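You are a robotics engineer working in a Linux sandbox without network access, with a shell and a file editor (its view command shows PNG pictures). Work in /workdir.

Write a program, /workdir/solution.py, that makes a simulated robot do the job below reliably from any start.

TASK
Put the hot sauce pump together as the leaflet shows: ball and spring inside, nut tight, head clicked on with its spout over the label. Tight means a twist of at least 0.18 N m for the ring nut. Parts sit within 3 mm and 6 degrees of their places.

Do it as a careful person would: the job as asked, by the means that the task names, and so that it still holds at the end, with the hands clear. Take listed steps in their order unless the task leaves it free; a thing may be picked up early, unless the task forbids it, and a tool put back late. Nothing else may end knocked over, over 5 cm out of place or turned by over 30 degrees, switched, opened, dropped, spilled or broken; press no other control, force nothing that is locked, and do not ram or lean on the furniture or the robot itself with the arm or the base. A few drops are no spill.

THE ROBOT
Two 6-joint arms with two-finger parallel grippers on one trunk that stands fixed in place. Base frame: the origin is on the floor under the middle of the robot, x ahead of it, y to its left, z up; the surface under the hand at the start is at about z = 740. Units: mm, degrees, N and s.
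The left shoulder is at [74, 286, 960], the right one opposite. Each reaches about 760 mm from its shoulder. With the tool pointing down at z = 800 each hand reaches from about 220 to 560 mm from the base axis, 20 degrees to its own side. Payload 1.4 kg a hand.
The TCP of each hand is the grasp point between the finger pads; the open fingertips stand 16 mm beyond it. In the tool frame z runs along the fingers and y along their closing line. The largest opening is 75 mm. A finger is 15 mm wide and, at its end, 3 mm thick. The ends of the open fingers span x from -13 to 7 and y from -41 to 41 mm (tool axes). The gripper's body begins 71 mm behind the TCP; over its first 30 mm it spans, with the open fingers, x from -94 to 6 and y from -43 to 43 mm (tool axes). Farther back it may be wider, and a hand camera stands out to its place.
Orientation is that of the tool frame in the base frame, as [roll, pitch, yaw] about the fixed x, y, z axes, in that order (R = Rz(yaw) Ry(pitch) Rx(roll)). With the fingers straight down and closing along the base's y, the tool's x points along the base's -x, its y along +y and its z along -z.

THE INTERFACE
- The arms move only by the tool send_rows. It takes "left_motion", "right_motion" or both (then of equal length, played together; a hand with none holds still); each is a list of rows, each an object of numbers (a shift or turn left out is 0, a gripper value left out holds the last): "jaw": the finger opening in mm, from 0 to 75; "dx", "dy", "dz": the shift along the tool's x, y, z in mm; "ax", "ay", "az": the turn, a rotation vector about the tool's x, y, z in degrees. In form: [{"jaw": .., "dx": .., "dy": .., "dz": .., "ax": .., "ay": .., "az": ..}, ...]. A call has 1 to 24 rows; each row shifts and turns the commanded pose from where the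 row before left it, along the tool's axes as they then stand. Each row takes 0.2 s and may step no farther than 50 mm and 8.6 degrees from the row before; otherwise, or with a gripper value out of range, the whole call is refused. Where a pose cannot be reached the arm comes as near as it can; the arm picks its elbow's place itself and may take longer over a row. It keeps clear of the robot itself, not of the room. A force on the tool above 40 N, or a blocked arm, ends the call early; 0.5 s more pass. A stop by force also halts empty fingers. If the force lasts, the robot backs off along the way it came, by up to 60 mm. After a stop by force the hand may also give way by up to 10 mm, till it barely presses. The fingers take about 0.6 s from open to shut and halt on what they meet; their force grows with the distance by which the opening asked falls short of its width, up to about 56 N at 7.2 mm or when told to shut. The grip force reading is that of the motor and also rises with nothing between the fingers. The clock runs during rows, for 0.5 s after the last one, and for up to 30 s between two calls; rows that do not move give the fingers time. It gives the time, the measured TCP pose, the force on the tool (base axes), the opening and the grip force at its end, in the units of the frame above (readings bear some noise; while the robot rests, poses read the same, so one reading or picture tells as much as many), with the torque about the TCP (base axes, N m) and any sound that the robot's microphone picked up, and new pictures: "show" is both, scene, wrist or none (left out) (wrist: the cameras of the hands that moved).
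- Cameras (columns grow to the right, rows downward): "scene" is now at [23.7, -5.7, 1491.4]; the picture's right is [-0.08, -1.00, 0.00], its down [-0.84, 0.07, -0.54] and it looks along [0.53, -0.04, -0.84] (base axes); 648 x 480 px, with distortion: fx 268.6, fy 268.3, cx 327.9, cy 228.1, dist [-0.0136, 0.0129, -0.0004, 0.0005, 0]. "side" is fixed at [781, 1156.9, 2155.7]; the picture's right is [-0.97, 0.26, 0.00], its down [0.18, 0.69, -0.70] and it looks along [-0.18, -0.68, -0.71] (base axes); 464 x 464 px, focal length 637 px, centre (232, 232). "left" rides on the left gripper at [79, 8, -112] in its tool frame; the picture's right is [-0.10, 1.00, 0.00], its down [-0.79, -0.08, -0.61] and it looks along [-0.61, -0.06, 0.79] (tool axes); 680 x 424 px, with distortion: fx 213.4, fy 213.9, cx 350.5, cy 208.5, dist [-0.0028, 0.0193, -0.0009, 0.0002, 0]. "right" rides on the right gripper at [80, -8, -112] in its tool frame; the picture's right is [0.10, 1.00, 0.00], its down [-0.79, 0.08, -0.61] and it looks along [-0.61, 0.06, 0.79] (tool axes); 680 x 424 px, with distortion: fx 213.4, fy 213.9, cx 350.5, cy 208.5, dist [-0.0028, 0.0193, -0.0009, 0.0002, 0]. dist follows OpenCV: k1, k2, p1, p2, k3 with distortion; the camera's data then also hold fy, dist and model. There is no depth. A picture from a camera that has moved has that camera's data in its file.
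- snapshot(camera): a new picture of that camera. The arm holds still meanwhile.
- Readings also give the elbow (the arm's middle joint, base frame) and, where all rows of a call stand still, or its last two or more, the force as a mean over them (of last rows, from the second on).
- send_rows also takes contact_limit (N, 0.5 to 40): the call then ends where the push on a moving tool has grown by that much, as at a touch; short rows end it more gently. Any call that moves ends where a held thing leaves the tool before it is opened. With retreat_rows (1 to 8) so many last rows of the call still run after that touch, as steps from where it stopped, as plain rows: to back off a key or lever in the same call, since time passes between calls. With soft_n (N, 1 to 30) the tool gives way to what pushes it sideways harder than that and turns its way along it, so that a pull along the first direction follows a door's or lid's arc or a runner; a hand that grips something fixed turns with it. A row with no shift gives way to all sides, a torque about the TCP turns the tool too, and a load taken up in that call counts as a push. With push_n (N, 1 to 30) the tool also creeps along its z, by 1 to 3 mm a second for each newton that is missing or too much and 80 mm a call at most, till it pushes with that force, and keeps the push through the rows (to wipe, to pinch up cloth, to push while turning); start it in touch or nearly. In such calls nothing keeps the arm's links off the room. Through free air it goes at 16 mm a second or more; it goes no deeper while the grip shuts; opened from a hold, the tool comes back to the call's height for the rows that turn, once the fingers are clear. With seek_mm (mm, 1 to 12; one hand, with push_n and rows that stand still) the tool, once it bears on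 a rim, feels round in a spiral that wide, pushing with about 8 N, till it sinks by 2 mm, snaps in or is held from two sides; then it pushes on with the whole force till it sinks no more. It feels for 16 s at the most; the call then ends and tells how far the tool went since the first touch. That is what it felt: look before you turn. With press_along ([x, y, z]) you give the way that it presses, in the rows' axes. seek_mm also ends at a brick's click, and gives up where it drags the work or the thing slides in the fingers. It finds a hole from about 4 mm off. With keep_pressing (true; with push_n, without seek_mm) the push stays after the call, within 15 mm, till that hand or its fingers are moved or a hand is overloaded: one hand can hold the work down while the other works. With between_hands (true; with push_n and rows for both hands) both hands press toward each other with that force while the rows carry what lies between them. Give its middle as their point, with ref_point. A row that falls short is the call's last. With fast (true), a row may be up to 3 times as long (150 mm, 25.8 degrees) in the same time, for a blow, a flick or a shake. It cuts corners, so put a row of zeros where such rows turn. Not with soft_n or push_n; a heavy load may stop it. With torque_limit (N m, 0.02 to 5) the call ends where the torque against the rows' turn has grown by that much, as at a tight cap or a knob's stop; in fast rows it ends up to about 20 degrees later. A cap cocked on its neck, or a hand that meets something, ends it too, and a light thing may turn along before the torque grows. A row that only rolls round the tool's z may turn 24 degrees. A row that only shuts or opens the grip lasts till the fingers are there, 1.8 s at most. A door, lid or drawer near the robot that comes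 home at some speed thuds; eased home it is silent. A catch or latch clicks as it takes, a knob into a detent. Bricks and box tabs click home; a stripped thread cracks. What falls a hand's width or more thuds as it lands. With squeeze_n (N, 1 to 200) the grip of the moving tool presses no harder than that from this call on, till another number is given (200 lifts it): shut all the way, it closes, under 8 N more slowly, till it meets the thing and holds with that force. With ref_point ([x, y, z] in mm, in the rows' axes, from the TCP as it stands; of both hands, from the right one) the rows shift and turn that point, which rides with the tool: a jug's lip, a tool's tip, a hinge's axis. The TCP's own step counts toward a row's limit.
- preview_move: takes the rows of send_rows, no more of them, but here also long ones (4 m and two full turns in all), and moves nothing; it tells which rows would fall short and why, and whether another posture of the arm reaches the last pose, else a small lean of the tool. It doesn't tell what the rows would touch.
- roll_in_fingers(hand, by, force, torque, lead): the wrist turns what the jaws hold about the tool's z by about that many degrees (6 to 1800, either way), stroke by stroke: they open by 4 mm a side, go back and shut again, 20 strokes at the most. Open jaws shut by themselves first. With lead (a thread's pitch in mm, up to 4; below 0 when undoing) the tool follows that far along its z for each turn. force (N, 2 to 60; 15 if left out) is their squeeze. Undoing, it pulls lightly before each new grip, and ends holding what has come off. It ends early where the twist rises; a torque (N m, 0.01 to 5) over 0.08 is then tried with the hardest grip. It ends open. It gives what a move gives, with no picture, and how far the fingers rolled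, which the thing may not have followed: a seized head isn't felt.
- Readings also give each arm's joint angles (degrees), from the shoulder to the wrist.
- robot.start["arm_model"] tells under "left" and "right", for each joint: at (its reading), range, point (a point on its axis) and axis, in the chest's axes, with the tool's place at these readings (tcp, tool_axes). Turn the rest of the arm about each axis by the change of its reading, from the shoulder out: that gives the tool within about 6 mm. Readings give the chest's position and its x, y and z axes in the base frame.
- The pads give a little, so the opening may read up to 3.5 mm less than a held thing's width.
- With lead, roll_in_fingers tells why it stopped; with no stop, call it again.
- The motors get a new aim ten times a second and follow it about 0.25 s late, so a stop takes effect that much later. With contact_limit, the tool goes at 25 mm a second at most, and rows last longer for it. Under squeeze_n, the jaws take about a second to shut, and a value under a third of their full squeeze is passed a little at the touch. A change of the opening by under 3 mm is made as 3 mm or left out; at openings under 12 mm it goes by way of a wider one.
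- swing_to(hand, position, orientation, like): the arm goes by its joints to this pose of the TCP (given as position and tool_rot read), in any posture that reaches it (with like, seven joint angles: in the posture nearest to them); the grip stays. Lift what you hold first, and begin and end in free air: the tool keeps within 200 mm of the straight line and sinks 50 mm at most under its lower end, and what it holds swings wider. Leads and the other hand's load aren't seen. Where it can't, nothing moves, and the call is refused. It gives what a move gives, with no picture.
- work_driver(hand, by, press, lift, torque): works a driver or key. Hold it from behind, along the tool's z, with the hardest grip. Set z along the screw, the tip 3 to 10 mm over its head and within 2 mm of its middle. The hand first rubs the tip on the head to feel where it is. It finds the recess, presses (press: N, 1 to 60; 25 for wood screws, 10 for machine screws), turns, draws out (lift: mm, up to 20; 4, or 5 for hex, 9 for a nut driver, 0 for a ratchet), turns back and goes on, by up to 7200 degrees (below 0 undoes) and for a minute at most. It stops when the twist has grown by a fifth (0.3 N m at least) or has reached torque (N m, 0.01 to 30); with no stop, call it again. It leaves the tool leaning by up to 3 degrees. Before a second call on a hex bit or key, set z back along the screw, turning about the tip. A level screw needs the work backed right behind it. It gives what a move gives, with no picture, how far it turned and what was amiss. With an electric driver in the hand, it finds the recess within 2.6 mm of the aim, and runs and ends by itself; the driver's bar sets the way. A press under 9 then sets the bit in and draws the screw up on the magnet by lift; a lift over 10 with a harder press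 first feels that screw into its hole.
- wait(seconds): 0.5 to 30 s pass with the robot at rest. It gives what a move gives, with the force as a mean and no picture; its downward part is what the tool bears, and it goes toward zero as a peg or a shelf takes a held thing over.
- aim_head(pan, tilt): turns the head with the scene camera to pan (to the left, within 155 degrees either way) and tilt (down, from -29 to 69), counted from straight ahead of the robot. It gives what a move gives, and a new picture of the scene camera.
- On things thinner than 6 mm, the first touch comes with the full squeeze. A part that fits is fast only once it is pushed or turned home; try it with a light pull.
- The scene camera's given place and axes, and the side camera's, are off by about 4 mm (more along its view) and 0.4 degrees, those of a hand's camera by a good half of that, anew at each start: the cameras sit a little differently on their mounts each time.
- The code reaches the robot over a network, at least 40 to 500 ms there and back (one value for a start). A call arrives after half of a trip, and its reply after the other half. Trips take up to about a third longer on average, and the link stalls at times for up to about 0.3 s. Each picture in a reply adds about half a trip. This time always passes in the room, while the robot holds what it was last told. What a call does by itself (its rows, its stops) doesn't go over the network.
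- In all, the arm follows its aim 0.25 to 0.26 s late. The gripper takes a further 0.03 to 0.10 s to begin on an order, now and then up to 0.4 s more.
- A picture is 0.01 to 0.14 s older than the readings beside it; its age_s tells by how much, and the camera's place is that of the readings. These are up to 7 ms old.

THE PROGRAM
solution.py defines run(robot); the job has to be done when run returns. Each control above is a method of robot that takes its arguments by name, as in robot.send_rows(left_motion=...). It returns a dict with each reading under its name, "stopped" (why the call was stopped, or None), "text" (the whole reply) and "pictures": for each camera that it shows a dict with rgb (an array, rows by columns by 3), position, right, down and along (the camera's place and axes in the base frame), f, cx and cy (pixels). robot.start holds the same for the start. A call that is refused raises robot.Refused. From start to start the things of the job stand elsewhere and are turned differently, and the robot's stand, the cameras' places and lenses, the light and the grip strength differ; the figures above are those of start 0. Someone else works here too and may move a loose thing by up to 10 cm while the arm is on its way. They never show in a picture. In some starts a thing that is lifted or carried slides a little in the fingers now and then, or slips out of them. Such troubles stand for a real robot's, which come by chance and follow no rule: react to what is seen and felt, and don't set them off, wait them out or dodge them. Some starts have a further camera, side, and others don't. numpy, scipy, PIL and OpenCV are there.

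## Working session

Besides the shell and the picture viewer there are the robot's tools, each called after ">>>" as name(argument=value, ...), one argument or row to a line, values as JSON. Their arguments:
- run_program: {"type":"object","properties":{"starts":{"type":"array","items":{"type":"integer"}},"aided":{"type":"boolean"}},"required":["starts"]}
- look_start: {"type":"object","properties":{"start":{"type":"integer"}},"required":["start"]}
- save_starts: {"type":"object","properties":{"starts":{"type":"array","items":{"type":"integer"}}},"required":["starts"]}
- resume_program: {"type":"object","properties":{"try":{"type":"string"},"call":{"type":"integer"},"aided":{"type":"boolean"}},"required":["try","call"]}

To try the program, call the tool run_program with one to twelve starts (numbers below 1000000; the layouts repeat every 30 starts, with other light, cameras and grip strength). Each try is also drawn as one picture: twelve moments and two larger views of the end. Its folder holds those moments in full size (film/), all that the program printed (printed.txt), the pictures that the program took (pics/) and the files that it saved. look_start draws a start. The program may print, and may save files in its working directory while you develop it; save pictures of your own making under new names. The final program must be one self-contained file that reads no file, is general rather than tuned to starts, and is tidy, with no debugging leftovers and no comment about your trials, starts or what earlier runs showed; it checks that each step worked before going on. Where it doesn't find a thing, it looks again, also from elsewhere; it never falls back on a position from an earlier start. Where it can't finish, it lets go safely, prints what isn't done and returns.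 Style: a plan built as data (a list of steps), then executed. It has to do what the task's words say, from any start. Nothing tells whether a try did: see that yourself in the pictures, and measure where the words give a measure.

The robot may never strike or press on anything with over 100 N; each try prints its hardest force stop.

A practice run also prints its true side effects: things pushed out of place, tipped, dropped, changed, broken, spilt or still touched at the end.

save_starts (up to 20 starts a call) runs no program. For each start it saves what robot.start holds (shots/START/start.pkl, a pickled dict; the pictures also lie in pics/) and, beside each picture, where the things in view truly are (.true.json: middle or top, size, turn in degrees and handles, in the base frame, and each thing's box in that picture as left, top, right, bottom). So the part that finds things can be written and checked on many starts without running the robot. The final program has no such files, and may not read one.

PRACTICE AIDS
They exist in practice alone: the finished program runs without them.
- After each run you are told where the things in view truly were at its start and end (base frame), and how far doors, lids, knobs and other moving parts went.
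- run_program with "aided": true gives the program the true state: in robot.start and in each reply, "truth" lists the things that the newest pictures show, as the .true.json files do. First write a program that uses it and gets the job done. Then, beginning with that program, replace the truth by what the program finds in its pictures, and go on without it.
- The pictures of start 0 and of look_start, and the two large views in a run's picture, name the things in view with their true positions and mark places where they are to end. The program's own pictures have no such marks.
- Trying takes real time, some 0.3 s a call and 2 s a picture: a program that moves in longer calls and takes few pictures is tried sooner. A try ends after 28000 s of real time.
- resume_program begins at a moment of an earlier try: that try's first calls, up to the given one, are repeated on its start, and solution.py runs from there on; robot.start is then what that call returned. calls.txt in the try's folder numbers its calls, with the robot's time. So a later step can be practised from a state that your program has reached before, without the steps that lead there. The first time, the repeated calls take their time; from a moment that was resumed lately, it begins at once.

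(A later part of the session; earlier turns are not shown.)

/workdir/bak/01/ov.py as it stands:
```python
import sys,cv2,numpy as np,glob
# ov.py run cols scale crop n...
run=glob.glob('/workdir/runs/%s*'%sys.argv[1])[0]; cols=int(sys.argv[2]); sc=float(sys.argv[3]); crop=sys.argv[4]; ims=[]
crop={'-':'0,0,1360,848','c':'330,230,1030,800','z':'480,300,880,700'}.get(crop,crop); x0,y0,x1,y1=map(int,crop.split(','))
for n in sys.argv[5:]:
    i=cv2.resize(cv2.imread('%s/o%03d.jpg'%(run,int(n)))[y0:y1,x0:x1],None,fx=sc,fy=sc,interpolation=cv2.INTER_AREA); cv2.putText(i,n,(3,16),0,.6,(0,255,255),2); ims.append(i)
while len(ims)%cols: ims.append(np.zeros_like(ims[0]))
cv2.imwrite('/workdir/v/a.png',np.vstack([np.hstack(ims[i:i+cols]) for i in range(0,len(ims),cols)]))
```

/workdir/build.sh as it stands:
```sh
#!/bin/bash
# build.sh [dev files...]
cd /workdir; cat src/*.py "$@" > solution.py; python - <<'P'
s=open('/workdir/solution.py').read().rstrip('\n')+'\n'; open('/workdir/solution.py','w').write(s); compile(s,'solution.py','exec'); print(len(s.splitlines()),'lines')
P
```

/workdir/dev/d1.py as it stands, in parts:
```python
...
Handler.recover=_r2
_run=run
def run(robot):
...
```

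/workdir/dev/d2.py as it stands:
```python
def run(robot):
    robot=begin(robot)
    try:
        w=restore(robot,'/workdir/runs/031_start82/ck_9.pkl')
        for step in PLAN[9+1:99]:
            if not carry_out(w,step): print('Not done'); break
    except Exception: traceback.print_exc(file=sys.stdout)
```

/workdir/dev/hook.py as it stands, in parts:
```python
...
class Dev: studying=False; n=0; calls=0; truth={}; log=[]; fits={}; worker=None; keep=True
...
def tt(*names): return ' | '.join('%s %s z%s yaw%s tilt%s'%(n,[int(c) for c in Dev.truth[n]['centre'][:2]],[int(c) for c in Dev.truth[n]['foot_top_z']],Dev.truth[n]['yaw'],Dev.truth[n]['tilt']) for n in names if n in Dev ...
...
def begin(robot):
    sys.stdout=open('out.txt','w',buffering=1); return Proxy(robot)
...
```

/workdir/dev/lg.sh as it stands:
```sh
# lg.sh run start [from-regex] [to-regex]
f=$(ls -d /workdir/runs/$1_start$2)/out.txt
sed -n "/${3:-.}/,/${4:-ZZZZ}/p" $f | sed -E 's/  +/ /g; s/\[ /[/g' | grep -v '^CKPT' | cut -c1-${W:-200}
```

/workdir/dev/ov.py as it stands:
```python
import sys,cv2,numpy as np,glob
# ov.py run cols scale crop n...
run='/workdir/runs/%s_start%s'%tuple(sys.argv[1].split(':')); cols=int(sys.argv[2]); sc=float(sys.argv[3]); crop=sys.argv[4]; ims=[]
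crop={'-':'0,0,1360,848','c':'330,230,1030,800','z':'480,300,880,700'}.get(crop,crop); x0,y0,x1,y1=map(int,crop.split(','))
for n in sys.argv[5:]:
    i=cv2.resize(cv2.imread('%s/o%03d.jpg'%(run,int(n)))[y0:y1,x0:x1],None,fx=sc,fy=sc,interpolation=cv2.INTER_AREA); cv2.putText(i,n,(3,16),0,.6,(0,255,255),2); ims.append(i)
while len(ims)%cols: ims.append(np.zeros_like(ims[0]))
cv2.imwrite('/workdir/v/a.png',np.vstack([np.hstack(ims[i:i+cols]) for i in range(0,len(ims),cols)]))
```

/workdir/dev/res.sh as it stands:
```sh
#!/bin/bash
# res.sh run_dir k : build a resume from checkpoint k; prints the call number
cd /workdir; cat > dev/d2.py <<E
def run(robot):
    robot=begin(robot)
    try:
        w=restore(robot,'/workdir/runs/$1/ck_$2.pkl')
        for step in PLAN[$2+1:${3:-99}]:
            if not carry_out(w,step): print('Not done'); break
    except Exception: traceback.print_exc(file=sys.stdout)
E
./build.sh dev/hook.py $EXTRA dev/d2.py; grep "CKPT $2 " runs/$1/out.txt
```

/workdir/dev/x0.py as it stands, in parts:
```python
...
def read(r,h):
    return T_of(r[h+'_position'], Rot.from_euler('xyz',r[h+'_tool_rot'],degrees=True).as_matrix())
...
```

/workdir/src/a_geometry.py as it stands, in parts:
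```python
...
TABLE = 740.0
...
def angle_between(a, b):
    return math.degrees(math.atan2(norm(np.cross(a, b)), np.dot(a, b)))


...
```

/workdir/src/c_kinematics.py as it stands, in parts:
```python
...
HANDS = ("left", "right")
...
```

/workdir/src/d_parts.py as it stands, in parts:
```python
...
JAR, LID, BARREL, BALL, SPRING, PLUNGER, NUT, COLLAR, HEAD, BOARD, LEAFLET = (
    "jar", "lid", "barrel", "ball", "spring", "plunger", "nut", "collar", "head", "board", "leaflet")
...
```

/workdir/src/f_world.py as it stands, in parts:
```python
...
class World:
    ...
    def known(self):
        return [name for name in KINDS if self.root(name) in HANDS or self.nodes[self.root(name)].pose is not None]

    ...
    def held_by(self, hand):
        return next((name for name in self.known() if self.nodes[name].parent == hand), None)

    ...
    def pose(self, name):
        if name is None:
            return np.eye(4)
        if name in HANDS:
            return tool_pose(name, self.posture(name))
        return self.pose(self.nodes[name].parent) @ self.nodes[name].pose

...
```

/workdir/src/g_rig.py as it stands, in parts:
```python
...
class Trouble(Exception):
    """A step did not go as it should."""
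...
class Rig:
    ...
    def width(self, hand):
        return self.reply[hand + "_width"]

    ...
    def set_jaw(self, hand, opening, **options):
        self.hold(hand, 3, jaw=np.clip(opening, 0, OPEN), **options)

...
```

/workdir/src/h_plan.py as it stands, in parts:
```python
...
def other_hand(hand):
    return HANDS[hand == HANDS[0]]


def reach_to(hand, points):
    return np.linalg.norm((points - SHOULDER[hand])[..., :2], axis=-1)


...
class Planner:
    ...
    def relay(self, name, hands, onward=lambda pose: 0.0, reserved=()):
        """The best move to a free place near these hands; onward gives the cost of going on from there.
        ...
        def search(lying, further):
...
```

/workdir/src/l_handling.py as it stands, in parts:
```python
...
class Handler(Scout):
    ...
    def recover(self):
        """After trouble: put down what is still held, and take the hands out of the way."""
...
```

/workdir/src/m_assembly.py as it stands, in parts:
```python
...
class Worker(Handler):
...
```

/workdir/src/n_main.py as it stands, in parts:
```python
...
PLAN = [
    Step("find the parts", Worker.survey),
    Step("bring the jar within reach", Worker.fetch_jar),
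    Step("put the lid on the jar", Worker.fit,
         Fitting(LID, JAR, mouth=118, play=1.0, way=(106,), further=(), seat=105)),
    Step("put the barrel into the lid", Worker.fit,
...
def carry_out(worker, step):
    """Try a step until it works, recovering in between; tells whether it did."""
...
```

```bash
cd /workdir; W=200 bash dev/lg.sh 032 82 | grep -v '^ pic' | sed -E 's/recover; truth:.*(head \[[^|]*).*/recover \1/' | head -70
```

```text
 [0 1302s] relay head right 44.95698369525209 [370. -420.] 40.99999999999999
click the head on: the head is not where it was
 [18 1347s] found head [(740 -276 739 m0.65 s0.79), (742 -276 739 m0.48 s0.44)]
 [18 1347s] relay head right 63.660930540175386 [370. -330.] 50.0
 [26 1373s] pick miss [1.11 0.69 1.11]
 [28 1376s] grip 36.7 55.2
 STOPPED send_rows stopped in row 9 (right hand): the held thing left the tool; the commanded pose is now the measured one
click the head on: the right arm stopped: stopped in row 9 (right hand): the held thing left the tool; the commanded pose is now the measured one
 [41 1408s] found head [(736 -353 739 m0.38 s0.46), (741 -351 740 m0.36 s0.37), (744 -351 740 m0.29 s0.31), (748 -357 740 m0.40 s0.27)]
 [45 1424s] found head [(736 -353 740 m0.45 s0.54), (730 -354 740 m0.41 s0.30), (751 -357 740 m0.39 s0.29), (745 -351 740 m0.31 s0.27)]
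 [45 1424s] relay head right 52.89742526044628 [370. -270.] 47.0
 [53 1452s] pick miss [1.95 -0.31 0.11]
click the head on: the head is not where it was
 [63 1472s] found head [(734 -355 740 m0.66 s0.48), (740 -357 740 m0.44 s0.34)]
 [67 1488s] found head [(735 -356 740 m0.59 s0.49), (739 -357 739 m0.43 s0.50), (741 -356 740 m0.44 s0.31)]
 [67 1488s] relay head right 57.87708487427858 [370. -330.] 47.00000000000001
click the head on: the head is not where it was
 [85 1535s] found head [(736 -355 739 m0.66 s0.48), (740 -357 739 m0.48 s0.46), (738 -357 740 m0.44 s0.34)]
 [89 1552s] found head [(736 -356 739 m0.60 s0.50), (740 -358 739 m0.44 s0.49), (738 -356 740 m0.45 s0.31)]
 [89 1552s] relay head right 61.804777621125844 [370. -330.] 53.0
 [97 1579s] pick miss [9.08 2.31 2.76]
click the head on: the head is not where it was
 [107 1600s] found head [(735 -355 740 m0.66 s0.48), (737 -357 739 m0.48 s0.48), (737 -356 740 m0.44 s0.36)]
 [111 1616s] found head [(735 -356 740 m0.60 s0.50), (737 -357 739 m0.44 s0.50), (738 -356 740 m0.45 s0.32)]
 [111 1616s] relay head right 78.28070651882159 [370. -330.] 53.0
 [119 1643s] pick miss [0.94 1.46 -0.14]
 [121 1645s] grip 30.4 54.4
click the head on: the fingers did not close on the head
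 [126 1653s] relay head right 63.35745908880767 [370. -270.] 47.0
 [134 1677s] pick miss [2.93 -0.14 0.34]
click the head on: the head is not where it was
 [144 1697s] found head [(734 -355 740 m0.66 s0.50), (737 -357 739 m0.51 s0.48), (739 -357 740 m0.44 s0.34)]
 [148 1713s] found head [(735 -355 739 m0.61 s0.52), (739 -357 739 m0.46 s0.52), (739 -356 740 m0.46 s0.31)]
 [148 1713s] relay head right 66.79825753680817 [340. -450.] 47.0
 [161 1757s] pick miss [6.11 -0.23 2.24]
click the head on: the head is not where it was
 [171 1778s] found head [(732 -355 739 m0.66 s0.50), (737 -356 740 m0.45 s0.34), (742 -360 740 m0.43 s0.25)]
 [175 1794s] found head [(738 -357 739 m0.47 s0.52), (734 -356 739 m0.60 s0.46), (737 -356 740 m0.45 s0.30)]
 [175 1794s] relay head right 68.95327003277934 [370. -300.] 53.0
 [187 1837s] pick miss [6.8 1.12 2.25]
click the head on: the head is not where it was
 [197 1858s] found head [(734 -355 740 m0.63 s0.50), (737 -356 740 m0.44 s0.34), (742 -360 740 m0.42 s0.25)]
 [201 1874s] found head [(735 -355 739 m0.60 s0.52), (738 -356 739 m0.47 s0.52), (737 -355 740 m0.45 s0.31)]
 [201 1874s] relay head right 71.45023144963001 [340. -450.] 47.0
 [214 1920s] pick miss [7.46 -1.97 3.05]
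click the head on: the head is not where it was
Not done
```

```bash
cd /workdir; grep -E "after pick|pic (1[0-9]) " runs/032_start82/out.txt | head -14; python dev/ov.py 032:82 3 0.9 c 13 14 15 16 27 28
```

```text
    pic 10 r lid 0.65 board 0.65
    pic 11 r head 0.87
    pic 12 r head 0.76
    pic 13 r head 0.74
    pic 14 r head 0.76
    pic 15 r head 0.69
    pic 16 r board 0.59
    pic 17 r 
    pic 18 r board 0.70
    pic 19 r board 0.69
```

View /workdir/v/a.png

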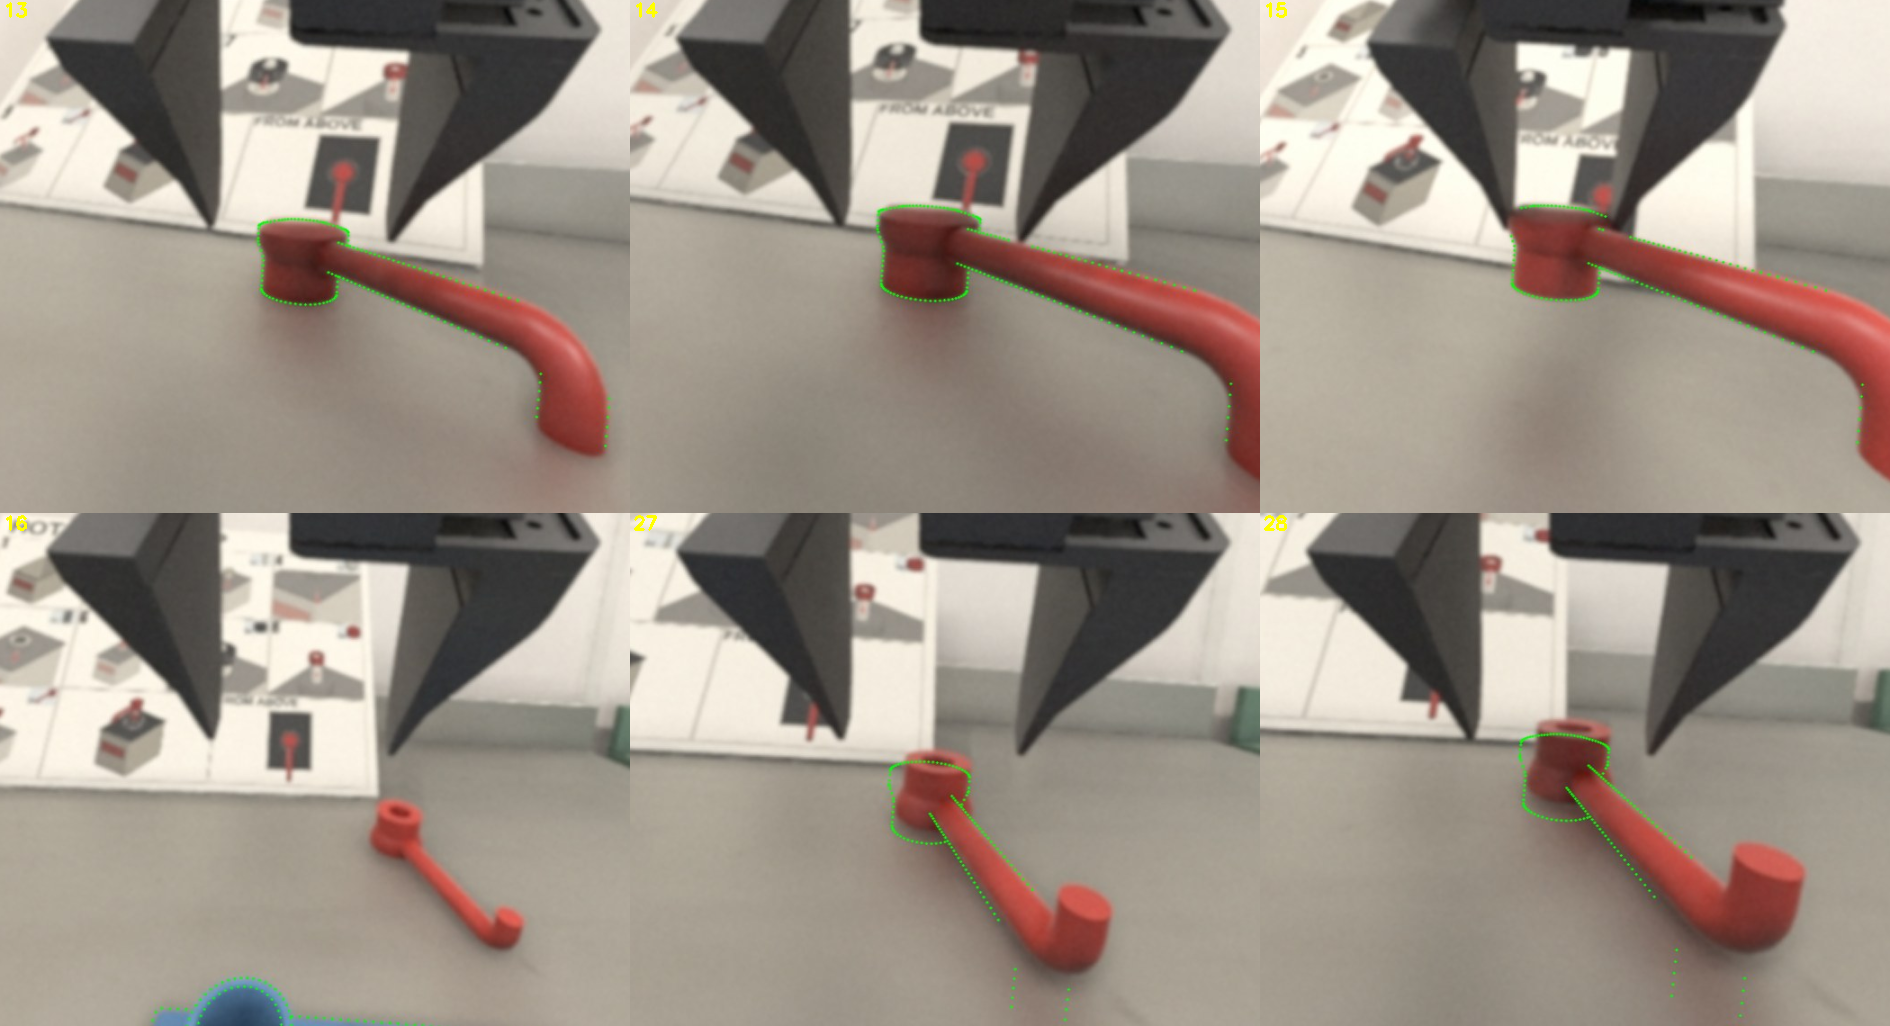

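```bash
cd /workdir; cat > dev/drop.py <<'P'

# practice only: open the fingers in mid-carry, to see how things land and whether they are found again
class Drop: left=None; hand=None; rng=None; lost=0
_play=Rig.play
def _p(self,hand,postures,extra=0.0,jaw=None,shaken=False,**options):
    postures=np.array(postures)
    if Drop.left is not None and hand==Drop.hand and self.world.held_by(hand):
        if Drop.left<len(postures):
            k=Drop.left; Drop.left=None; options.pop('show',None); ex=np.broadcast_to(extra,postures.shape); name=self.world.held_by(hand)
            f=self.robot._r.send_rows; w=self.width(hand); n=min(k+3,len(postures)); first=max(0,n-20)
            if first: _play(self,hand,postures[:first],ex[:first])
            class R:
                def __getattr__(s,a): return getattr(rob,a)
                def send_rows(s,**a):
                    rows=a[hand+'_motion']; rows[max(0,len(rows)-3)]['jaw']=min(75.,w+4); return rob.send_rows(**a)
            rob=self.robot; self.robot=R()
            try: _play(self,hand,postures[first:n],ex[first:n])
            finally: self.robot=rob
            print('  DROP',name,'foot height',round(self.world.pose(name)[2,3]-TABLE),'at',self.world.pose(name)[:2,3].round())
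            self.set_jaw(hand,0); raise Trouble('the held thing left the tool (injected)')
        Drop.left-=len(postures)
    return _play(self,hand,postures,extra,jaw,shaken,**options)
Rig.play=_p
_pick=Handler.pick
def _pk(self,name,move):
    Drop.left=None
    if Drop.want(name): Drop.left,Drop.hand=int(Drop.rng.integers(7,28)),move.hand
    return _pick(self,name,move)
Handler.pick=_pk
P
cat > dev/d3.py <<'P'
def run(robot):
    robot=begin(robot); Drop.rng=np.random.default_rng(int(abs(robot.start['left_position'][0])*10)); Drop.want=lambda n:False
    try:
        w=Worker(robot)
        for step in PLAN[:2]: carry_out(w,step)
        for name in (LID,HEAD,NUT,PLUNGER,COLLAR,BARREL,SPRING,BALL):
            Drop.want=lambda n:n==name
            for k in range(3):
                try:
                    if name not in w.world.known(): break
                    w.relay(name,[other_hand(min(HANDS,key=lambda h:reach_to(h,w.world.pose(name)[:3,3]))),min(HANDS,key=lambda h:reach_to(h,w.world.pose(name)[:3,3]))][k%2:][:1]); print('  no drop'); continue
                except Trouble as e: pass
                try:
                    w.recover(); w.search(name)
                except Trouble: pass
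                t=Dev.truth[name]; known=name in w.world.known()
                print('LANDED',tt(name),'| est',(w.world.pose(name)[:3,3].round(),round(angle_between(w.world.pose(name)[:3,2],Z))) if known else None)
                if name in (LID,HEAD,NUT) and t['tilt']>4: break
            Drop.want=lambda n:False; Drop.left=None
            if name==LID and Dev.truth[LID]['tilt']<4: carry_out(w,PLAN[2])
    except Exception: traceback.print_exc(file=sys.stdout)
P
./build.sh dev/hook.py dev/drop.py dev/d3.py
```

```text
2620 lines
```

>>> run_program(
  starts=[87,88,83,77],
  aided=true,
)

```text
start 87: the program ran to its end; ended at 1952 s after 670 calls; force stops 0; side effects: none; picture: runs/033_start87/film.png
truly, at the start (base frame, mm): steel sauce jar middle [552.0, -27.0, 796.0], turned 48.0 degrees; pump lid middle [265.0, -24.0, 755.0], turned 163.0 degrees; pump barrel middle [331.0, -269.0, 792.0], turned -152.0 degrees; valve ball middle [513.0, -320.0, 761.0], turned 39.0 degrees; pump spring middle [507.0, -419.0, 760.0], turned -133.0 degrees; pump plunger middle [428.0, -395.0, 780.0], turned 26.0 degrees; portion collar middle [412.0, 77.0, 747.0], turned -157.0 degrees; ring nut middle [613.0, -169.0, 750.0], turned 68.0 degrees; spout head middle [418.0, 336.0, 754.0], turned -148.0 degrees; drying board middle [469.0, -259.0, 762.0], turned -109.0 degrees
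truly, at the end (base frame, mm): steel sauce jar middle [327.0, -58.0, 796.0], turned 50.0 degrees; pump lid middle [327.0, -58.0, 860.0], turned 50.0 degrees; pump barrel middle [374.0, -230.0, 757.0], turned -22.0 degrees; valve ball middle [513.0, -320.0, 761.0], turned 39.0 degrees; pump spring middle [553.0, -352.0, 751.0], turned -130.0 degrees; pump plunger middle [491.0, -438.0, 750.0], turned 55.0 degrees; portion collar middle [349.0, 96.0, 747.0], turned 146.0 degrees; ring nut middle [575.0, -276.0, 750.0], turned 6.0 degrees; spout head middle [475.0, 388.0, 753.0], turned 16.0 degrees; drying board middle [469.0, -259.0, 762.0], turned -109.0 degrees; pump leaflet middle [805.0, -4.0, 873.0], turned -86.0 degrees

start 88: the program ran to its end; ended at 2000 s after 720 calls; force stops 0; side effects: none; picture: runs/033_start88/film.png
truly, at the start (base frame, mm): steel sauce jar middle [520.0, -145.0, 796.0], turned -95.0 degrees; pump lid middle [503.0, 11.0, 755.0], turned 79.0 degrees; pump barrel middle [516.0, -541.0, 792.0], turned 145.0 degrees; valve ball middle [337.0, -170.0, 747.0], turned -32.0 degrees; pump spring middle [454.0, -326.0, 774.0], turned -40.0 degrees; pump plunger middle [550.0, -436.0, 780.0], turned -6.0 degrees; portion collar middle [522.0, 168.0, 747.0], turned 70.0 degrees; ring nut middle [248.0, -265.0, 750.0], turned 123.0 degrees; spout head middle [398.0, 194.0, 754.0], turned 87.0 degrees; drying board middle [470.0, -318.0, 762.0], turned -95.0 degrees
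truly, at the end (base frame, mm): steel sauce jar middle [300.0, 54.0, 796.0], turned -96.0 degrees; pump lid middle [300.0, 55.0, 860.0], turned 84.0 degrees; pump barrel middle [334.0, -363.0, 757.0], turned 59.0 degrees; valve ball middle [320.0, -388.0, 747.0], turned 95.0 degrees; pump spring middle [412.0, -335.0, 765.0], turned -76.0 degrees; pump plunger middle [573.0, 118.0, 751.0], turned 157.0 degrees; portion collar middle [446.0, 119.0, 747.0], turned 45.0 degrees; ring nut middle [329.0, -168.0, 750.0], turned 148.0 degrees; spout head middle [424.0, 256.0, 754.0], turned 87.0 degrees; drying board middle [470.0, -318.0, 762.0], turned -95.0 degrees

start 83: the program ran to its end; ended at 2361 s after 745 calls; force stops 0; side effects: none; picture: runs/033_start83/film.png
truly, at the start (base frame, mm): steel sauce jar middle [521.0, -1.0, 796.0], turned -112.0 degrees; pump lid middle [263.0, 218.0, 755.0], turned -87.0 degrees; pump barrel middle [331.0, -229.0, 792.0], turned 14.0 degrees; valve ball middle [429.0, -120.0, 761.0], turned 50.0 degrees; pump spring middle [593.0, -168.0, 760.0], turned -71.0 degrees; pump plunger middle [474.0, -194.0, 794.0], turned 96.0 degrees; portion collar middle [377.0, -14.0, 747.0], turned -49.0 degrees; ring nut middle [408.0, -408.0, 750.0], turned -29.0 degrees; spout head middle [485.0, 220.0, 754.0], turned 173.0 degrees; drying board middle [479.0, -189.0, 762.0], turned -99.0 degrees
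truly, at the end (base frame, mm): steel sauce jar middle [316.0, 25.0, 796.0], turned -111.0 degrees; pump lid middle [316.0, 25.0, 860.0], turned -112.0 degrees; pump barrel middle [437.0, -311.0, 757.0], turned -53.0 degrees; pump spring middle [475.0, -114.0, 765.0], turned 66.0 degrees; portion collar middle [286.0, -111.0, 747.0], turned -137.0 degrees; ring nut middle [588.0, -362.0, 751.0], turned 81.0 degrees; drying board middle [482.0, -186.0, 762.0], turned -99.0 degrees; pump leaflet middle [803.0, -93.0, 873.0], turned -95.0 degrees

start 77: the program ran to its end; ended at 2223 s after 708 calls; force stops 0; side effects: none; picture: runs/033_start77/film.png
truly, at the start (base frame, mm): steel sauce jar middle [511.0, -22.0, 796.0], turned -3.0 degrees; pump lid middle [594.0, 153.0, 755.0], turned -101.0 degrees; pump barrel middle [483.0, -387.0, 792.0], turned 108.0 degrees; valve ball middle [533.0, -375.0, 747.0], turned -78.0 degrees; pump spring middle [596.0, -224.0, 774.0], turned -71.0 degrees; pump plunger middle [394.0, -113.0, 780.0], turned 32.0 degrees; portion collar middle [445.0, 161.0, 747.0], turned -2.0 degrees; ring nut middle [388.0, -199.0, 750.0], turned 0.0 degrees; spout head middle [313.0, -13.0, 754.0], turned -29.0 degrees; drying board middle [610.0, -217.0, 762.0], turned -116.0 degrees
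truly, at the end (base frame, mm): steel sauce jar middle [295.0, 41.0, 796.0], turned -5.0 degrees; pump lid middle [552.0, -95.0, 767.0], turned -121.0 degrees; pump barrel middle [527.0, -380.0, 757.0], turned 82.0 degrees; valve ball middle [441.0, -447.0, 747.0], turned 26.0 degrees; pump spring middle [548.0, -151.0, 789.0], turned -89.0 degrees; pump plunger middle [277.0, -126.0, 751.0], turned -106.0 degrees; portion collar middle [389.0, 235.0, 747.0], turned 33.0 degrees; ring nut middle [470.0, -55.0, 757.0], turned 103.0 degrees; spout head middle [515.0, 213.0, 754.0], turned 116.0 degrees; drying board middle [610.0, -217.0, 762.0], turned -116.0 degrees
```

```bash
cd /workdir; for s in 87 88 83 77; do echo "## $s"; grep -E "DROP|LANDED|TROUBLE|Traceback|no drop" runs/033_start$s/out.txt | grep -v injected | sed -E 's/  +/ /g; s/\[ /[/g; s/array//; s/foot height/h/; s/ @.*//' | tr '\n' ' ' | sed -E 's/ ?DROP/\nDROP/g' | cut -c1-330; echo; done
```

```text
## 87

DROP lid h 70 at [370. 169.] LANDED lid [350, 185] z[740, 770] yaw146.0 tilt0 | est (([348., 184., 740.]), 0) 
DROP lid h 27 at [338. 181.] LANDED lid [343, 182] z[740, 770] yaw150.0 tilt0 | est (([341., 179., 740.]), 0) 
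DROP lid h 52 at [308. 165.] LANDED lid [322, 165] z[740, 770] yaw110.0 tilt0 | est (([320., 163., 740.]), 0) 
DROP head h 35 at [440. 298.] LANDED head [419, 342] z[740, 769] yaw-146.0 tilt0 | est (([444., 304., 740.]), 0) 
DROP head h 35 at [444. 306.] LANDED head [456, 379] z[735, 771] yaw50.0 tilt177 | est None 
DROP nut h 78 at [537. -12.] LANDED nut [579, -88] z[740, 761] yaw77.0 tilt0 | est (([576., -95., 740.]), 0) 
DROP nut h 109 at [485. -354.] LANDED nut [590, -277] z[740, 761] yaw4.0 tilt0 | est (([584., -287., 740.]), 0) 
DROP nut h 30 at [580. -289.] LANDED nut [575, -277] z[740, 761] yaw5.0 tilt0 | est (([568., -287., 740.]), 0) 
DROP plunger h 33 at [417. -403.] LANDED plunger [491, -438] z[729, 772] yaw55.0 tilt95 | est (([446., -427., 753.]), 95) LANDED plunger [491, -438] z[729, 772] yaw55.0 tilt95 | est (([446., -426., 753.]), 95) LANDED plunger [491, -438] z[729, 772] yaw55.0 tilt95 | est (([446., -426., 753.]), 95) 
DROP collar h 90 at [463. -52.] LANDED collar [418, -34] z[740, 754] yaw-153.0 tilt0 | est (([411., -42., 740.]), 0) LANDED collar [418, -34] z[740, 754] yaw-153.0 tilt0 | est (([413., -40., 740.]), 0) 
DROP collar h 25 at [333. 146.] LANDED collar [349, 96] z[740, 754] yaw146.0 tilt0 | est (([345., 92., 740.]), 0) 
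DROP barrel h 152 at [398. -145.] LANDED barrel [444, -123] z[731, 783] yaw-20.0 tilt87 | est (([414., -169., 755.]), 88) 
DROP barrel h 43 at [409. -172.] LANDED barrel [445, -120] z[731, 783] yaw-20.0 tilt87 | est (([414., -164., 755.]), 87) 
DROP barrel h 169 at [423. -73.] LANDED barrel [374, -230] z[728, 787] yaw-22.0 tilt87 | est (([388., -194., 755.]), 87) 
DROP spring h 79 at [570. -224.] LANDED spring [579, -334] z[736, 766] yaw29.0 tilt90 | est (([577., -363., 752.]), 90) 
DROP spring h 48 at [541. -372.] LANDED spring [565, -343] z[736, 766] yaw-145.0 tilt90 | est (([541., -339., 751.]), 90) 
DROP spring h 125 at [551. -288.] LANDED spring [553, -352] z[740, 763] yaw-130.0 tilt90 | est (([525., -350., 752.]), 90) LANDED ball [513, -320] z[754, 768] yaw39.0 tilt0 | est (([422., 415., 740.]), 0) LANDED ball [513, -320] z[754, 768] yaw39.0 tilt0 | est (([427., 416., 740.]), 0) LANDED ball [513, -320] z[754, 768] yaw39.0

## 88

DROP lid h 168 at [517. 12.] LANDED lid [504, 2] z[740, 770] yaw81.0 tilt0 | est (([514., 6., 740.]), 0) 
DROP lid h 32 at [513. 7.] LANDED lid [501, -1] z[740, 770] yaw79.0 tilt0 | est (([511., 4., 740.]), 0) 
DROP lid h 27 at [507. 1.] LANDED lid [497, -3] z[740, 770] yaw79.0 tilt0 | est (([507., 1., 740.]), 0) 
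DROP head h 87 at [361. 202.] LANDED head [395, 200] z[740, 769] yaw81.0 tilt0 | est (([360., 212., 740.]), 0) 
DROP head h 29 at [370. 240.] LANDED head [424, 256] z[740, 769] yaw86.0 tilt0 | est (([388., 265., 740.]), 0) 
DROP head h 71 at [387. 265.] LANDED head [424, 256] z[740, 769] yaw87.0 tilt0 | est (([386., 265., 740.]), 0) 
DROP nut h 76 at [392. -145.] LANDED nut [327, -191] z[740, 761] yaw150.0 tilt0 | est (([336., -190., 740.]), 0) 
DROP nut h 34 at [338. -189.] LANDED nut [333, -181] z[740, 761] yaw148.0 tilt0 | est (([345., -178., 740.]), 0) 
DROP nut h 29 at [340. -175.] LANDED nut [329, -168] z[740, 761] yaw148.0 tilt0 | est (([340., -165., 740.]), 0) 
DROP plunger h 75 at [565. -146.] LANDED plunger [528, -147] z[732, 770] yaw26.0 tilt95 | est (([557., -178., 753.]), 95) 
DROP plunger h 39 at [554. -178.] LANDED plunger [517, -129] z[733, 769] yaw27.0 tilt95 | est (([548., -158., 753.]), 95) 
DROP plunger h 33 at [602. 36.] LANDED plunger [573, 118] z[732, 769] yaw157.0 tilt95 | est (([614., 149., 753.]), 95) 
DROP collar h 108 at [445. 48.] LANDED collar [470, 106] z[737, 767] yaw62.0 tilt90 | est (([472., 115., 752.]), 90) 
DROP collar h 44 at [470. 116.] LANDED collar [467, 107] z[737, 767] yaw64.0 tilt90 | est (([481., 110., 752.]), 90) 
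DROP collar h 49 at [481. 110.] LANDED collar [446, 119] z[740, 754] yaw45.0 tilt180 | est (([453., 126., 740.]), 0) 
DROP barrel h 54 at [594. -368.] LANDED barrel [559, -378] z[729, 785] yaw175.0 tilt87 | est (([575., -428., 755.]), 87) LANDED barrel [559, -378] z[729, 785] yaw175.0 tilt87 | est (([570., -425., 755.]), 87) 
DROP barrel h 27 at [561. -421.] LANDED barrel [334, -363] z[729, 785] yaw59.0 tilt87 | est (([301., -336., 755.]), 87) 
DROP spring h 55 at [465. -324.] LANDED spring [456, -327] z[754, 794] yaw-39.0 tilt0 | est (([467., -324., 754.]), 0) 
DROP spring h 56 at [468. -323.] LANDED spring [454, -327] z[754, 794] yaw-40.0 tilt0 | est (([466., -323., 754.]), 0) 
DROP spring h 68 at [438. -248.] LANDED spring [412, -335] z[749, 782] yaw-76.0 tilt90 | est (([404., -336., 765.]), 90) 
DROP ball h 33 at [307. -451.] LANDED ball [295, -452] z[738, 756] yaw-127.0 tilt19 | est (([307., -451., 740.]), 0) 
DROP ball h 35 at [310. -453.] LANDED ball [296, -453] z[738, 756] yaw-127.0 tilt19 | est (([308., -451., 740.]), 0) 
DROP ball h 57 at [342. -323.] LANDED ball [320, -388] z[737, 757] yaw95.0 tilt159 | est (([332., -387., 740.]), 0) 

## 83

DROP lid h 37 at [262. 224.] LANDED lid [264, 215] z[740, 770] yaw-92.0 tilt0 | est (([261., 221., 740.]), 0) 
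DROP lid h 36 at [261. 220.] LANDED lid [261, 217] z[740, 770] yaw-94.0 tilt0 | est (([258., 223., 740.]), 0) 
DROP lid h 28 at [308. 211.] LANDED lid [312, 203] z[740, 770] yaw-92.0 tilt0 | est (([312., 210., 740.]), 0) 
DROP head h 130 at [424. 102.] LANDED head [390, 198] z[735, 771] yaw-26.0 tilt177 | est (([371., 171., 740.]), 0) 
DROP nut h 36 at [428. -400.] LANDED nut [412, -406] z[740, 761] yaw-29.0 tilt0 | est (([430., -398., 740.]), 0) 
DROP nut h 30 at [370. -392.] LANDED nut [341, -393] z[740, 761] yaw-18.0 tilt0 | est (([358., -388., 740.]), 0) 
DROP nut h 132 at [461. -237.] LANDED nut [588, -362] z[740, 761] yaw81.0 tilt180 | est (([607., -350., 740.]), 0) 
DROP plunger h 105 at [489. -186.] LANDED plunger [472, -193] z[754, 835] yaw96.0 tilt0 | est (([484., -183., 753.]), 0) 
DROP plunger h 38 at [418. -311.] LANDED plunger [451, -249] z[754, 835] yaw81.0 tilt0 | est (([465., -240., 753.]), 0) 
DROP plunger h 78 at [556. -95.] LANDED plunger [418, 69] z[729, 772] yaw-8.0 tilt95 | est None 
DROP collar h 107 at [302. -120.] LANDED collar [292, -115] z[740, 754] yaw-138.0 tilt0 | est (([300., -110., 740.]), 0) 
DROP collar h 33 at [301. -112.] LANDED collar [291, -119] z[740, 754] yaw-137.0 tilt0 | est (([300., -114., 740.]), 0) 
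DROP collar h 86 at [298. -118.] LANDED collar [286, -111] z[740, 754] yaw-137.0 tilt0 | est (([295., -106., 740.]), 0) 
DROP barrel h 28 at [342. -221.] LANDED barrel [331, -233] z[740, 844] yaw15.0 tilt0 | est (([344., -228., 740.]), 0) 
DROP barrel h 27 at [369. -359.] LANDED barrel [351, -367] z[740, 844] yaw-11.0 tilt0 | est (([369., -360., 740.]), 0) 
DROP barrel h 36 at [372. -362.] LANDED barrel [435, -314] z[728, 787] yaw-53.0 tilt87 | est (([414., -332., 755.]), 87) 
DROP spring h 131 at [550. 71.] LANDED spring [492, -72] z[735, 768] yaw-49.0 tilt90 | est (([482., -71., 752.]), 90) 
DROP spring h 76 at [467. -207.] LANDED spring [481, -157] z[749, 782] yaw4.0 tilt90 | est (([491., -126., 765.]), 90) LANDED spring [484, -154] z[749, 782] yaw4.0 tilt90 | est None 
DROP ball h 42 at [438. -104.] LANDED ball [435, -122] z[753, 769] yaw51.0 tilt4 | est (([445., -111., 753.]), 0) 
DROP ball h 34 at [407. -145.] LANDED ball [137, 152] z[42, 64] yaw-115.0 tilt79 | est (([496., -128., 753.]), 0) LANDED ball [137, 152] z[42, 64] yaw-115.0 tilt79 | est (([511., -124., 753.]), 0) 

## 77

DROP lid h 98 at [505. -171.] LANDED lid [552, -95] z[739, 795] yaw-121.0 tilt10 | est None 
DROP head h 33 at [372. 271.] LANDED head [422, 295] z[740, 769] yaw121.0 tilt0 | est (([387., 278., 740.]), 0) 
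DROP head h 34 at [388. 278.] LANDED head [445, 305] z[740, 769] yaw127.0 tilt0 | est (([413., 284., 740.]), 0) 
DROP head h 101 at [428. 116.] LANDED head [515, 213] z[740, 769] yaw116.0 tilt0 | est (([482., 199., 740.]), 0) 
DROP nut h 91 at [486. 17.] LANDED nut [470, -55] z[737, 776] yaw103.0 tilt164 | est None 
DROP plunger h 35 at [438. -10.] LANDED plunger [349, -74] z[729, 772] yaw49.0 tilt95 | est (([379., -103., 753.]), 94) 
DROP plunger h 57 at [358. -107.] LANDED plunger [283, -124] z[731, 770] yaw-104.0 tilt95 | est (([327., -119., 753.]), 95) 
DROP plunger h 45 at [324. -120.] LANDED plunger [277, -126] z[731, 770] yaw-106.0 tilt95 | est (([320., -123., 753.]), 94) 
DROP collar h 26 at [449. 161.] LANDED collar [436, 157] z[740, 754] yaw-1.0 tilt0 | est (([440., 158., 740.]), 0) 
DROP collar h 30 at [378. 261.] LANDED collar [395, 235] z[740, 754] yaw46.0 tilt0 | est (([399., 235., 740.]), 0) 
DROP collar h 35 at [401. 233.] LANDED collar [389, 235] z[740, 754] yaw33.0 tilt0 | est (([392., 235., 740.]), 0) 
DROP barrel h 70 at [547. -229.] LANDED barrel [575, -270] z[740, 801] yaw124.0 tilt87 | est (([544., -301., 769.]), 87) 
DROP barrel h 56 at [449. -274.] LANDED barrel [527, -380] z[727, 787] yaw82.0 tilt87 | est None 
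DROP spring h 66 at [544. -64.] LANDED spring [555, -151] z[767, 812] yaw-100.0 tilt10 | est (([574., -151., 754.]), 0) LANDED spring [548, -151] z[766, 811] yaw-89.0 tilt10 | est (([579., -146., 754.]), 0) LANDED spring [548, -151] z[766, 811] yaw-89.0 tilt10 | est (([577., -154., 740.]), 0) LANDED ball [534, -451] z[737, 757] 
DROP ball h 25 at [418. -442.] LANDED ball [445, -449] z[738, 756] yaw29.0 tilt104 | est (([448., -450., 740.]), 0) 
DROP ball h 34 at [449. -448.] LANDED ball [441, -447] z[738, 756] yaw26.0 tilt105 | est (([445., -447., 740.]), 0) 
```

```bash
cd /workdir; python - <<'P'
s=open('dev/d1.py').read(); i=s.index('_run=run')
open('dev/hook2.py','w').write(s[:i]); open('dev/d1.py','w').write(s[i:])
P
sed -i 's#./build.sh dev/hook.py #./build.sh dev/hook.py dev/hook2.py #' dev/res.sh
f(){ awk "/$2/{c++} c>=$3" runs/033_start$1/out.txt | head -$4 | sed -E 's/  +/ /g; s/\[ /[/g' | cut -c1-190; echo ----; }
f 87 'LANDED spring' 3 45;  f 83 'DROP plunger' 3 40
```

```text
LANDED spring [553, -352] z[740, 763] yaw-130.0 tilt90 | est (array([525., -350., 752.]), 90)
 [619 1811s] relay ball left 19.867251601922124 [250. 120.] 0.0
 pic 296 l ball 0.05
 pic 297 l ball 0.08
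 pic 298 l collar 0.92 ball 0.00
 pic 299 l collar 0.90
 pic 300 l 
 pic 301 l 
 pic 302 l 
 pic 303 l 
 pic 304 l collar 0.92
 [637 1861s] found ball [(421 414 740 m0.44 s0.61)]
LANDED ball [513, -320] z[754, 768] yaw39.0 tilt0 | est (array([422., 415., 740.]), 0)
 [637 1861s] relay ball left 16.37259921835777 [370. 360.] 0.0
 pic 305 l ball 0.82
 pic 306 l ball 0.73
 pic 307 l ball 0.71
 [643 1879s] pick miss [1.96 0.31 8.34]
 pic 308 l ball 0.73
 [644 1883s] pick miss [2.02 0.05 8.58]
 pic 309 l ball 0.70
 [645 1887s] pick miss [2.07 0.12 8.39]
 pic 310 l ball 0.69
 [646 1891s] pick miss [1.89 0.23 8.29]
 pic 311 l ball 0.69
 [647 1895s] pick miss [1.92 0.1 8.55]
 pic 312 l ball 0.73
 [648 1899s] pick miss [1.64 0.02 9.02]
 pic 313 l ball 0.82
LANDED ball [513, -320] z[754, 768] yaw39.0 tilt0 | est (array([427., 416., 740.]), 0)
 [652 1905s] relay ball left 20.19177300139493 [250. 120.] 0.0
 pic 314 l ball 0.79
 pic 315 l ball 0.81
 shifted ball 0.45->0.65 [2.74 0.75 33.54 0.13 -0.14 -0.02]
 pic 316 l ball 0.65
 [658 1922s] pick miss [-6.84 5.34 1.45]
 pic 317 l ball 0.56
 [659 1926s] pick miss [-14.98 11.56 0.14]
 pic 318 l ball 0.14
 [660 1931s] pick miss [0.03 -1.11 1.35]
 pic 319 l 
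 pic 320 l 
 pic 321 l 
 pic 322 l 
 pic 323 l 
----
 DROP plunger foot height 78 at [556. -95.]
 pic 147 l board 0.65 spring 0.70
 pic 148 l board 0.65 head 0.48 spring 0.72
 pic 149 r board 0.73 nut 0.69 spring 0.61 ball 0.67
 pic 150 r board 0.63 spring 0.81 ball 0.68
 pic 151 r board 0.60 spring 0.65
 pic 152 r lid 0.84 board 0.65 spring 0.71 ball 0.65
 [337 1044s] found plunger [(421 63 753 m0.33 s0.24 L), (440 -24 753 m0.22 s0.20 L), (562 -144 753 m0.15 s0.21), (556 -204 740 m0.14 s0.14)]
 pic 153 l board 0.62 spring 0.73 ball 0.69
 pic 154 r board 0.72 nut 0.68 spring 0.62 ball 0.62
 pic 155 r board 0.64 spring 0.76 ball 0.68
 pic 156 r lid 0.90 board 0.67 spring 0.72 ball 0.82
 [345 1075s] found plunger [(354 -124 753 m0.27 s0.25 L), (391 -114 740 m0.20 s0.27), (418 -144 740 m0.18 s0.26), (391 -87 740 m0.22 s0.24), (419 54 753 m0.30 s0.19 L), (370 -134 753 m0.31 s
 pic 157 l 
 pic 158 l head 0.38
 shifted head 0.43->0.57 [9.26 -7.13 -7.47 0.06 -0.84 1.65]
 pic 159 l head 0.57
 pic 160 l head 0.50
 pic 161 l lid 0.66 head 0.51
 pic 162 l ball 0.69
 pic 163 r 
 pic 164 r barrel 0.56
 shifted barrel 0.20->0.75 [6.19 2.55 2.04 -0.18 0.37 -0.06]
 shifted ball 0.55->0.74 [0.5 -1.5 -0.56 0. -0.02 0.05]
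 pic 165 r board 0.66 nut 0.66 collar 0.95 barrel 0.75 ball 0.74
 pic 166 r lid 0.93 board 0.65 collar 0.86 barrel 0.80
 pic 167 r board 0.70 nut 0.64 barrel 0.66 ball 0.72
 pic 168 r board 0.68 nut 0.66 spring 0.71
 pic 169 r board 0.72 nut 0.67 spring 0.74 ball 0.57
 shifted head 0.64->0.73 [-3.05 -2.7 -0.72 -0. -1.01 1.2 ]
 shifted ball 0.61->0.78 [-1.31 1.93 9.01 0.02 0.02 -0.02]
 pic 170 r lid 0.75 board 0.50 head 0.73 collar 0.84 barrel 0.59 ball 0.78
 [363 1129s] found plunger [(421 115 753 m0.62 s0.46 L), (411 32 753 m0.55 s0.42 L), (217 -588 740 m0.37 s0.32), (413 56 739 m0.43 s0.27), (415 36 740 m0.31 s0.28), (235 3 857 m0.30 s0.26), 
 pic 171 l head 0.78
 pic 172 l lid 0.65 board 0.63 head 0.54 ball 0.80
 pic 173 l lid 0.66 board 0.64 ball 0.78
 pic 174 l board 0.59 spring 0.75 ball 0.71
 [369 1152s] found plunger [(422 119 753 m0.66 s0.38 L), (413 26 753 m0.58 s0.33 L), (217 -588 740 m0.38 s0.32), (235 3 857 m0.30 s0.25), (424 51 740 m0.48 s0.19), (424 111 740 m0.51 s0.18),
LANDED plunger [418, 69] z[729, 772] yaw-8.0 tilt95 | est None
 [369 1152s] relay collar left 19.877329467720944 [370. 360.] 0.0
----
```

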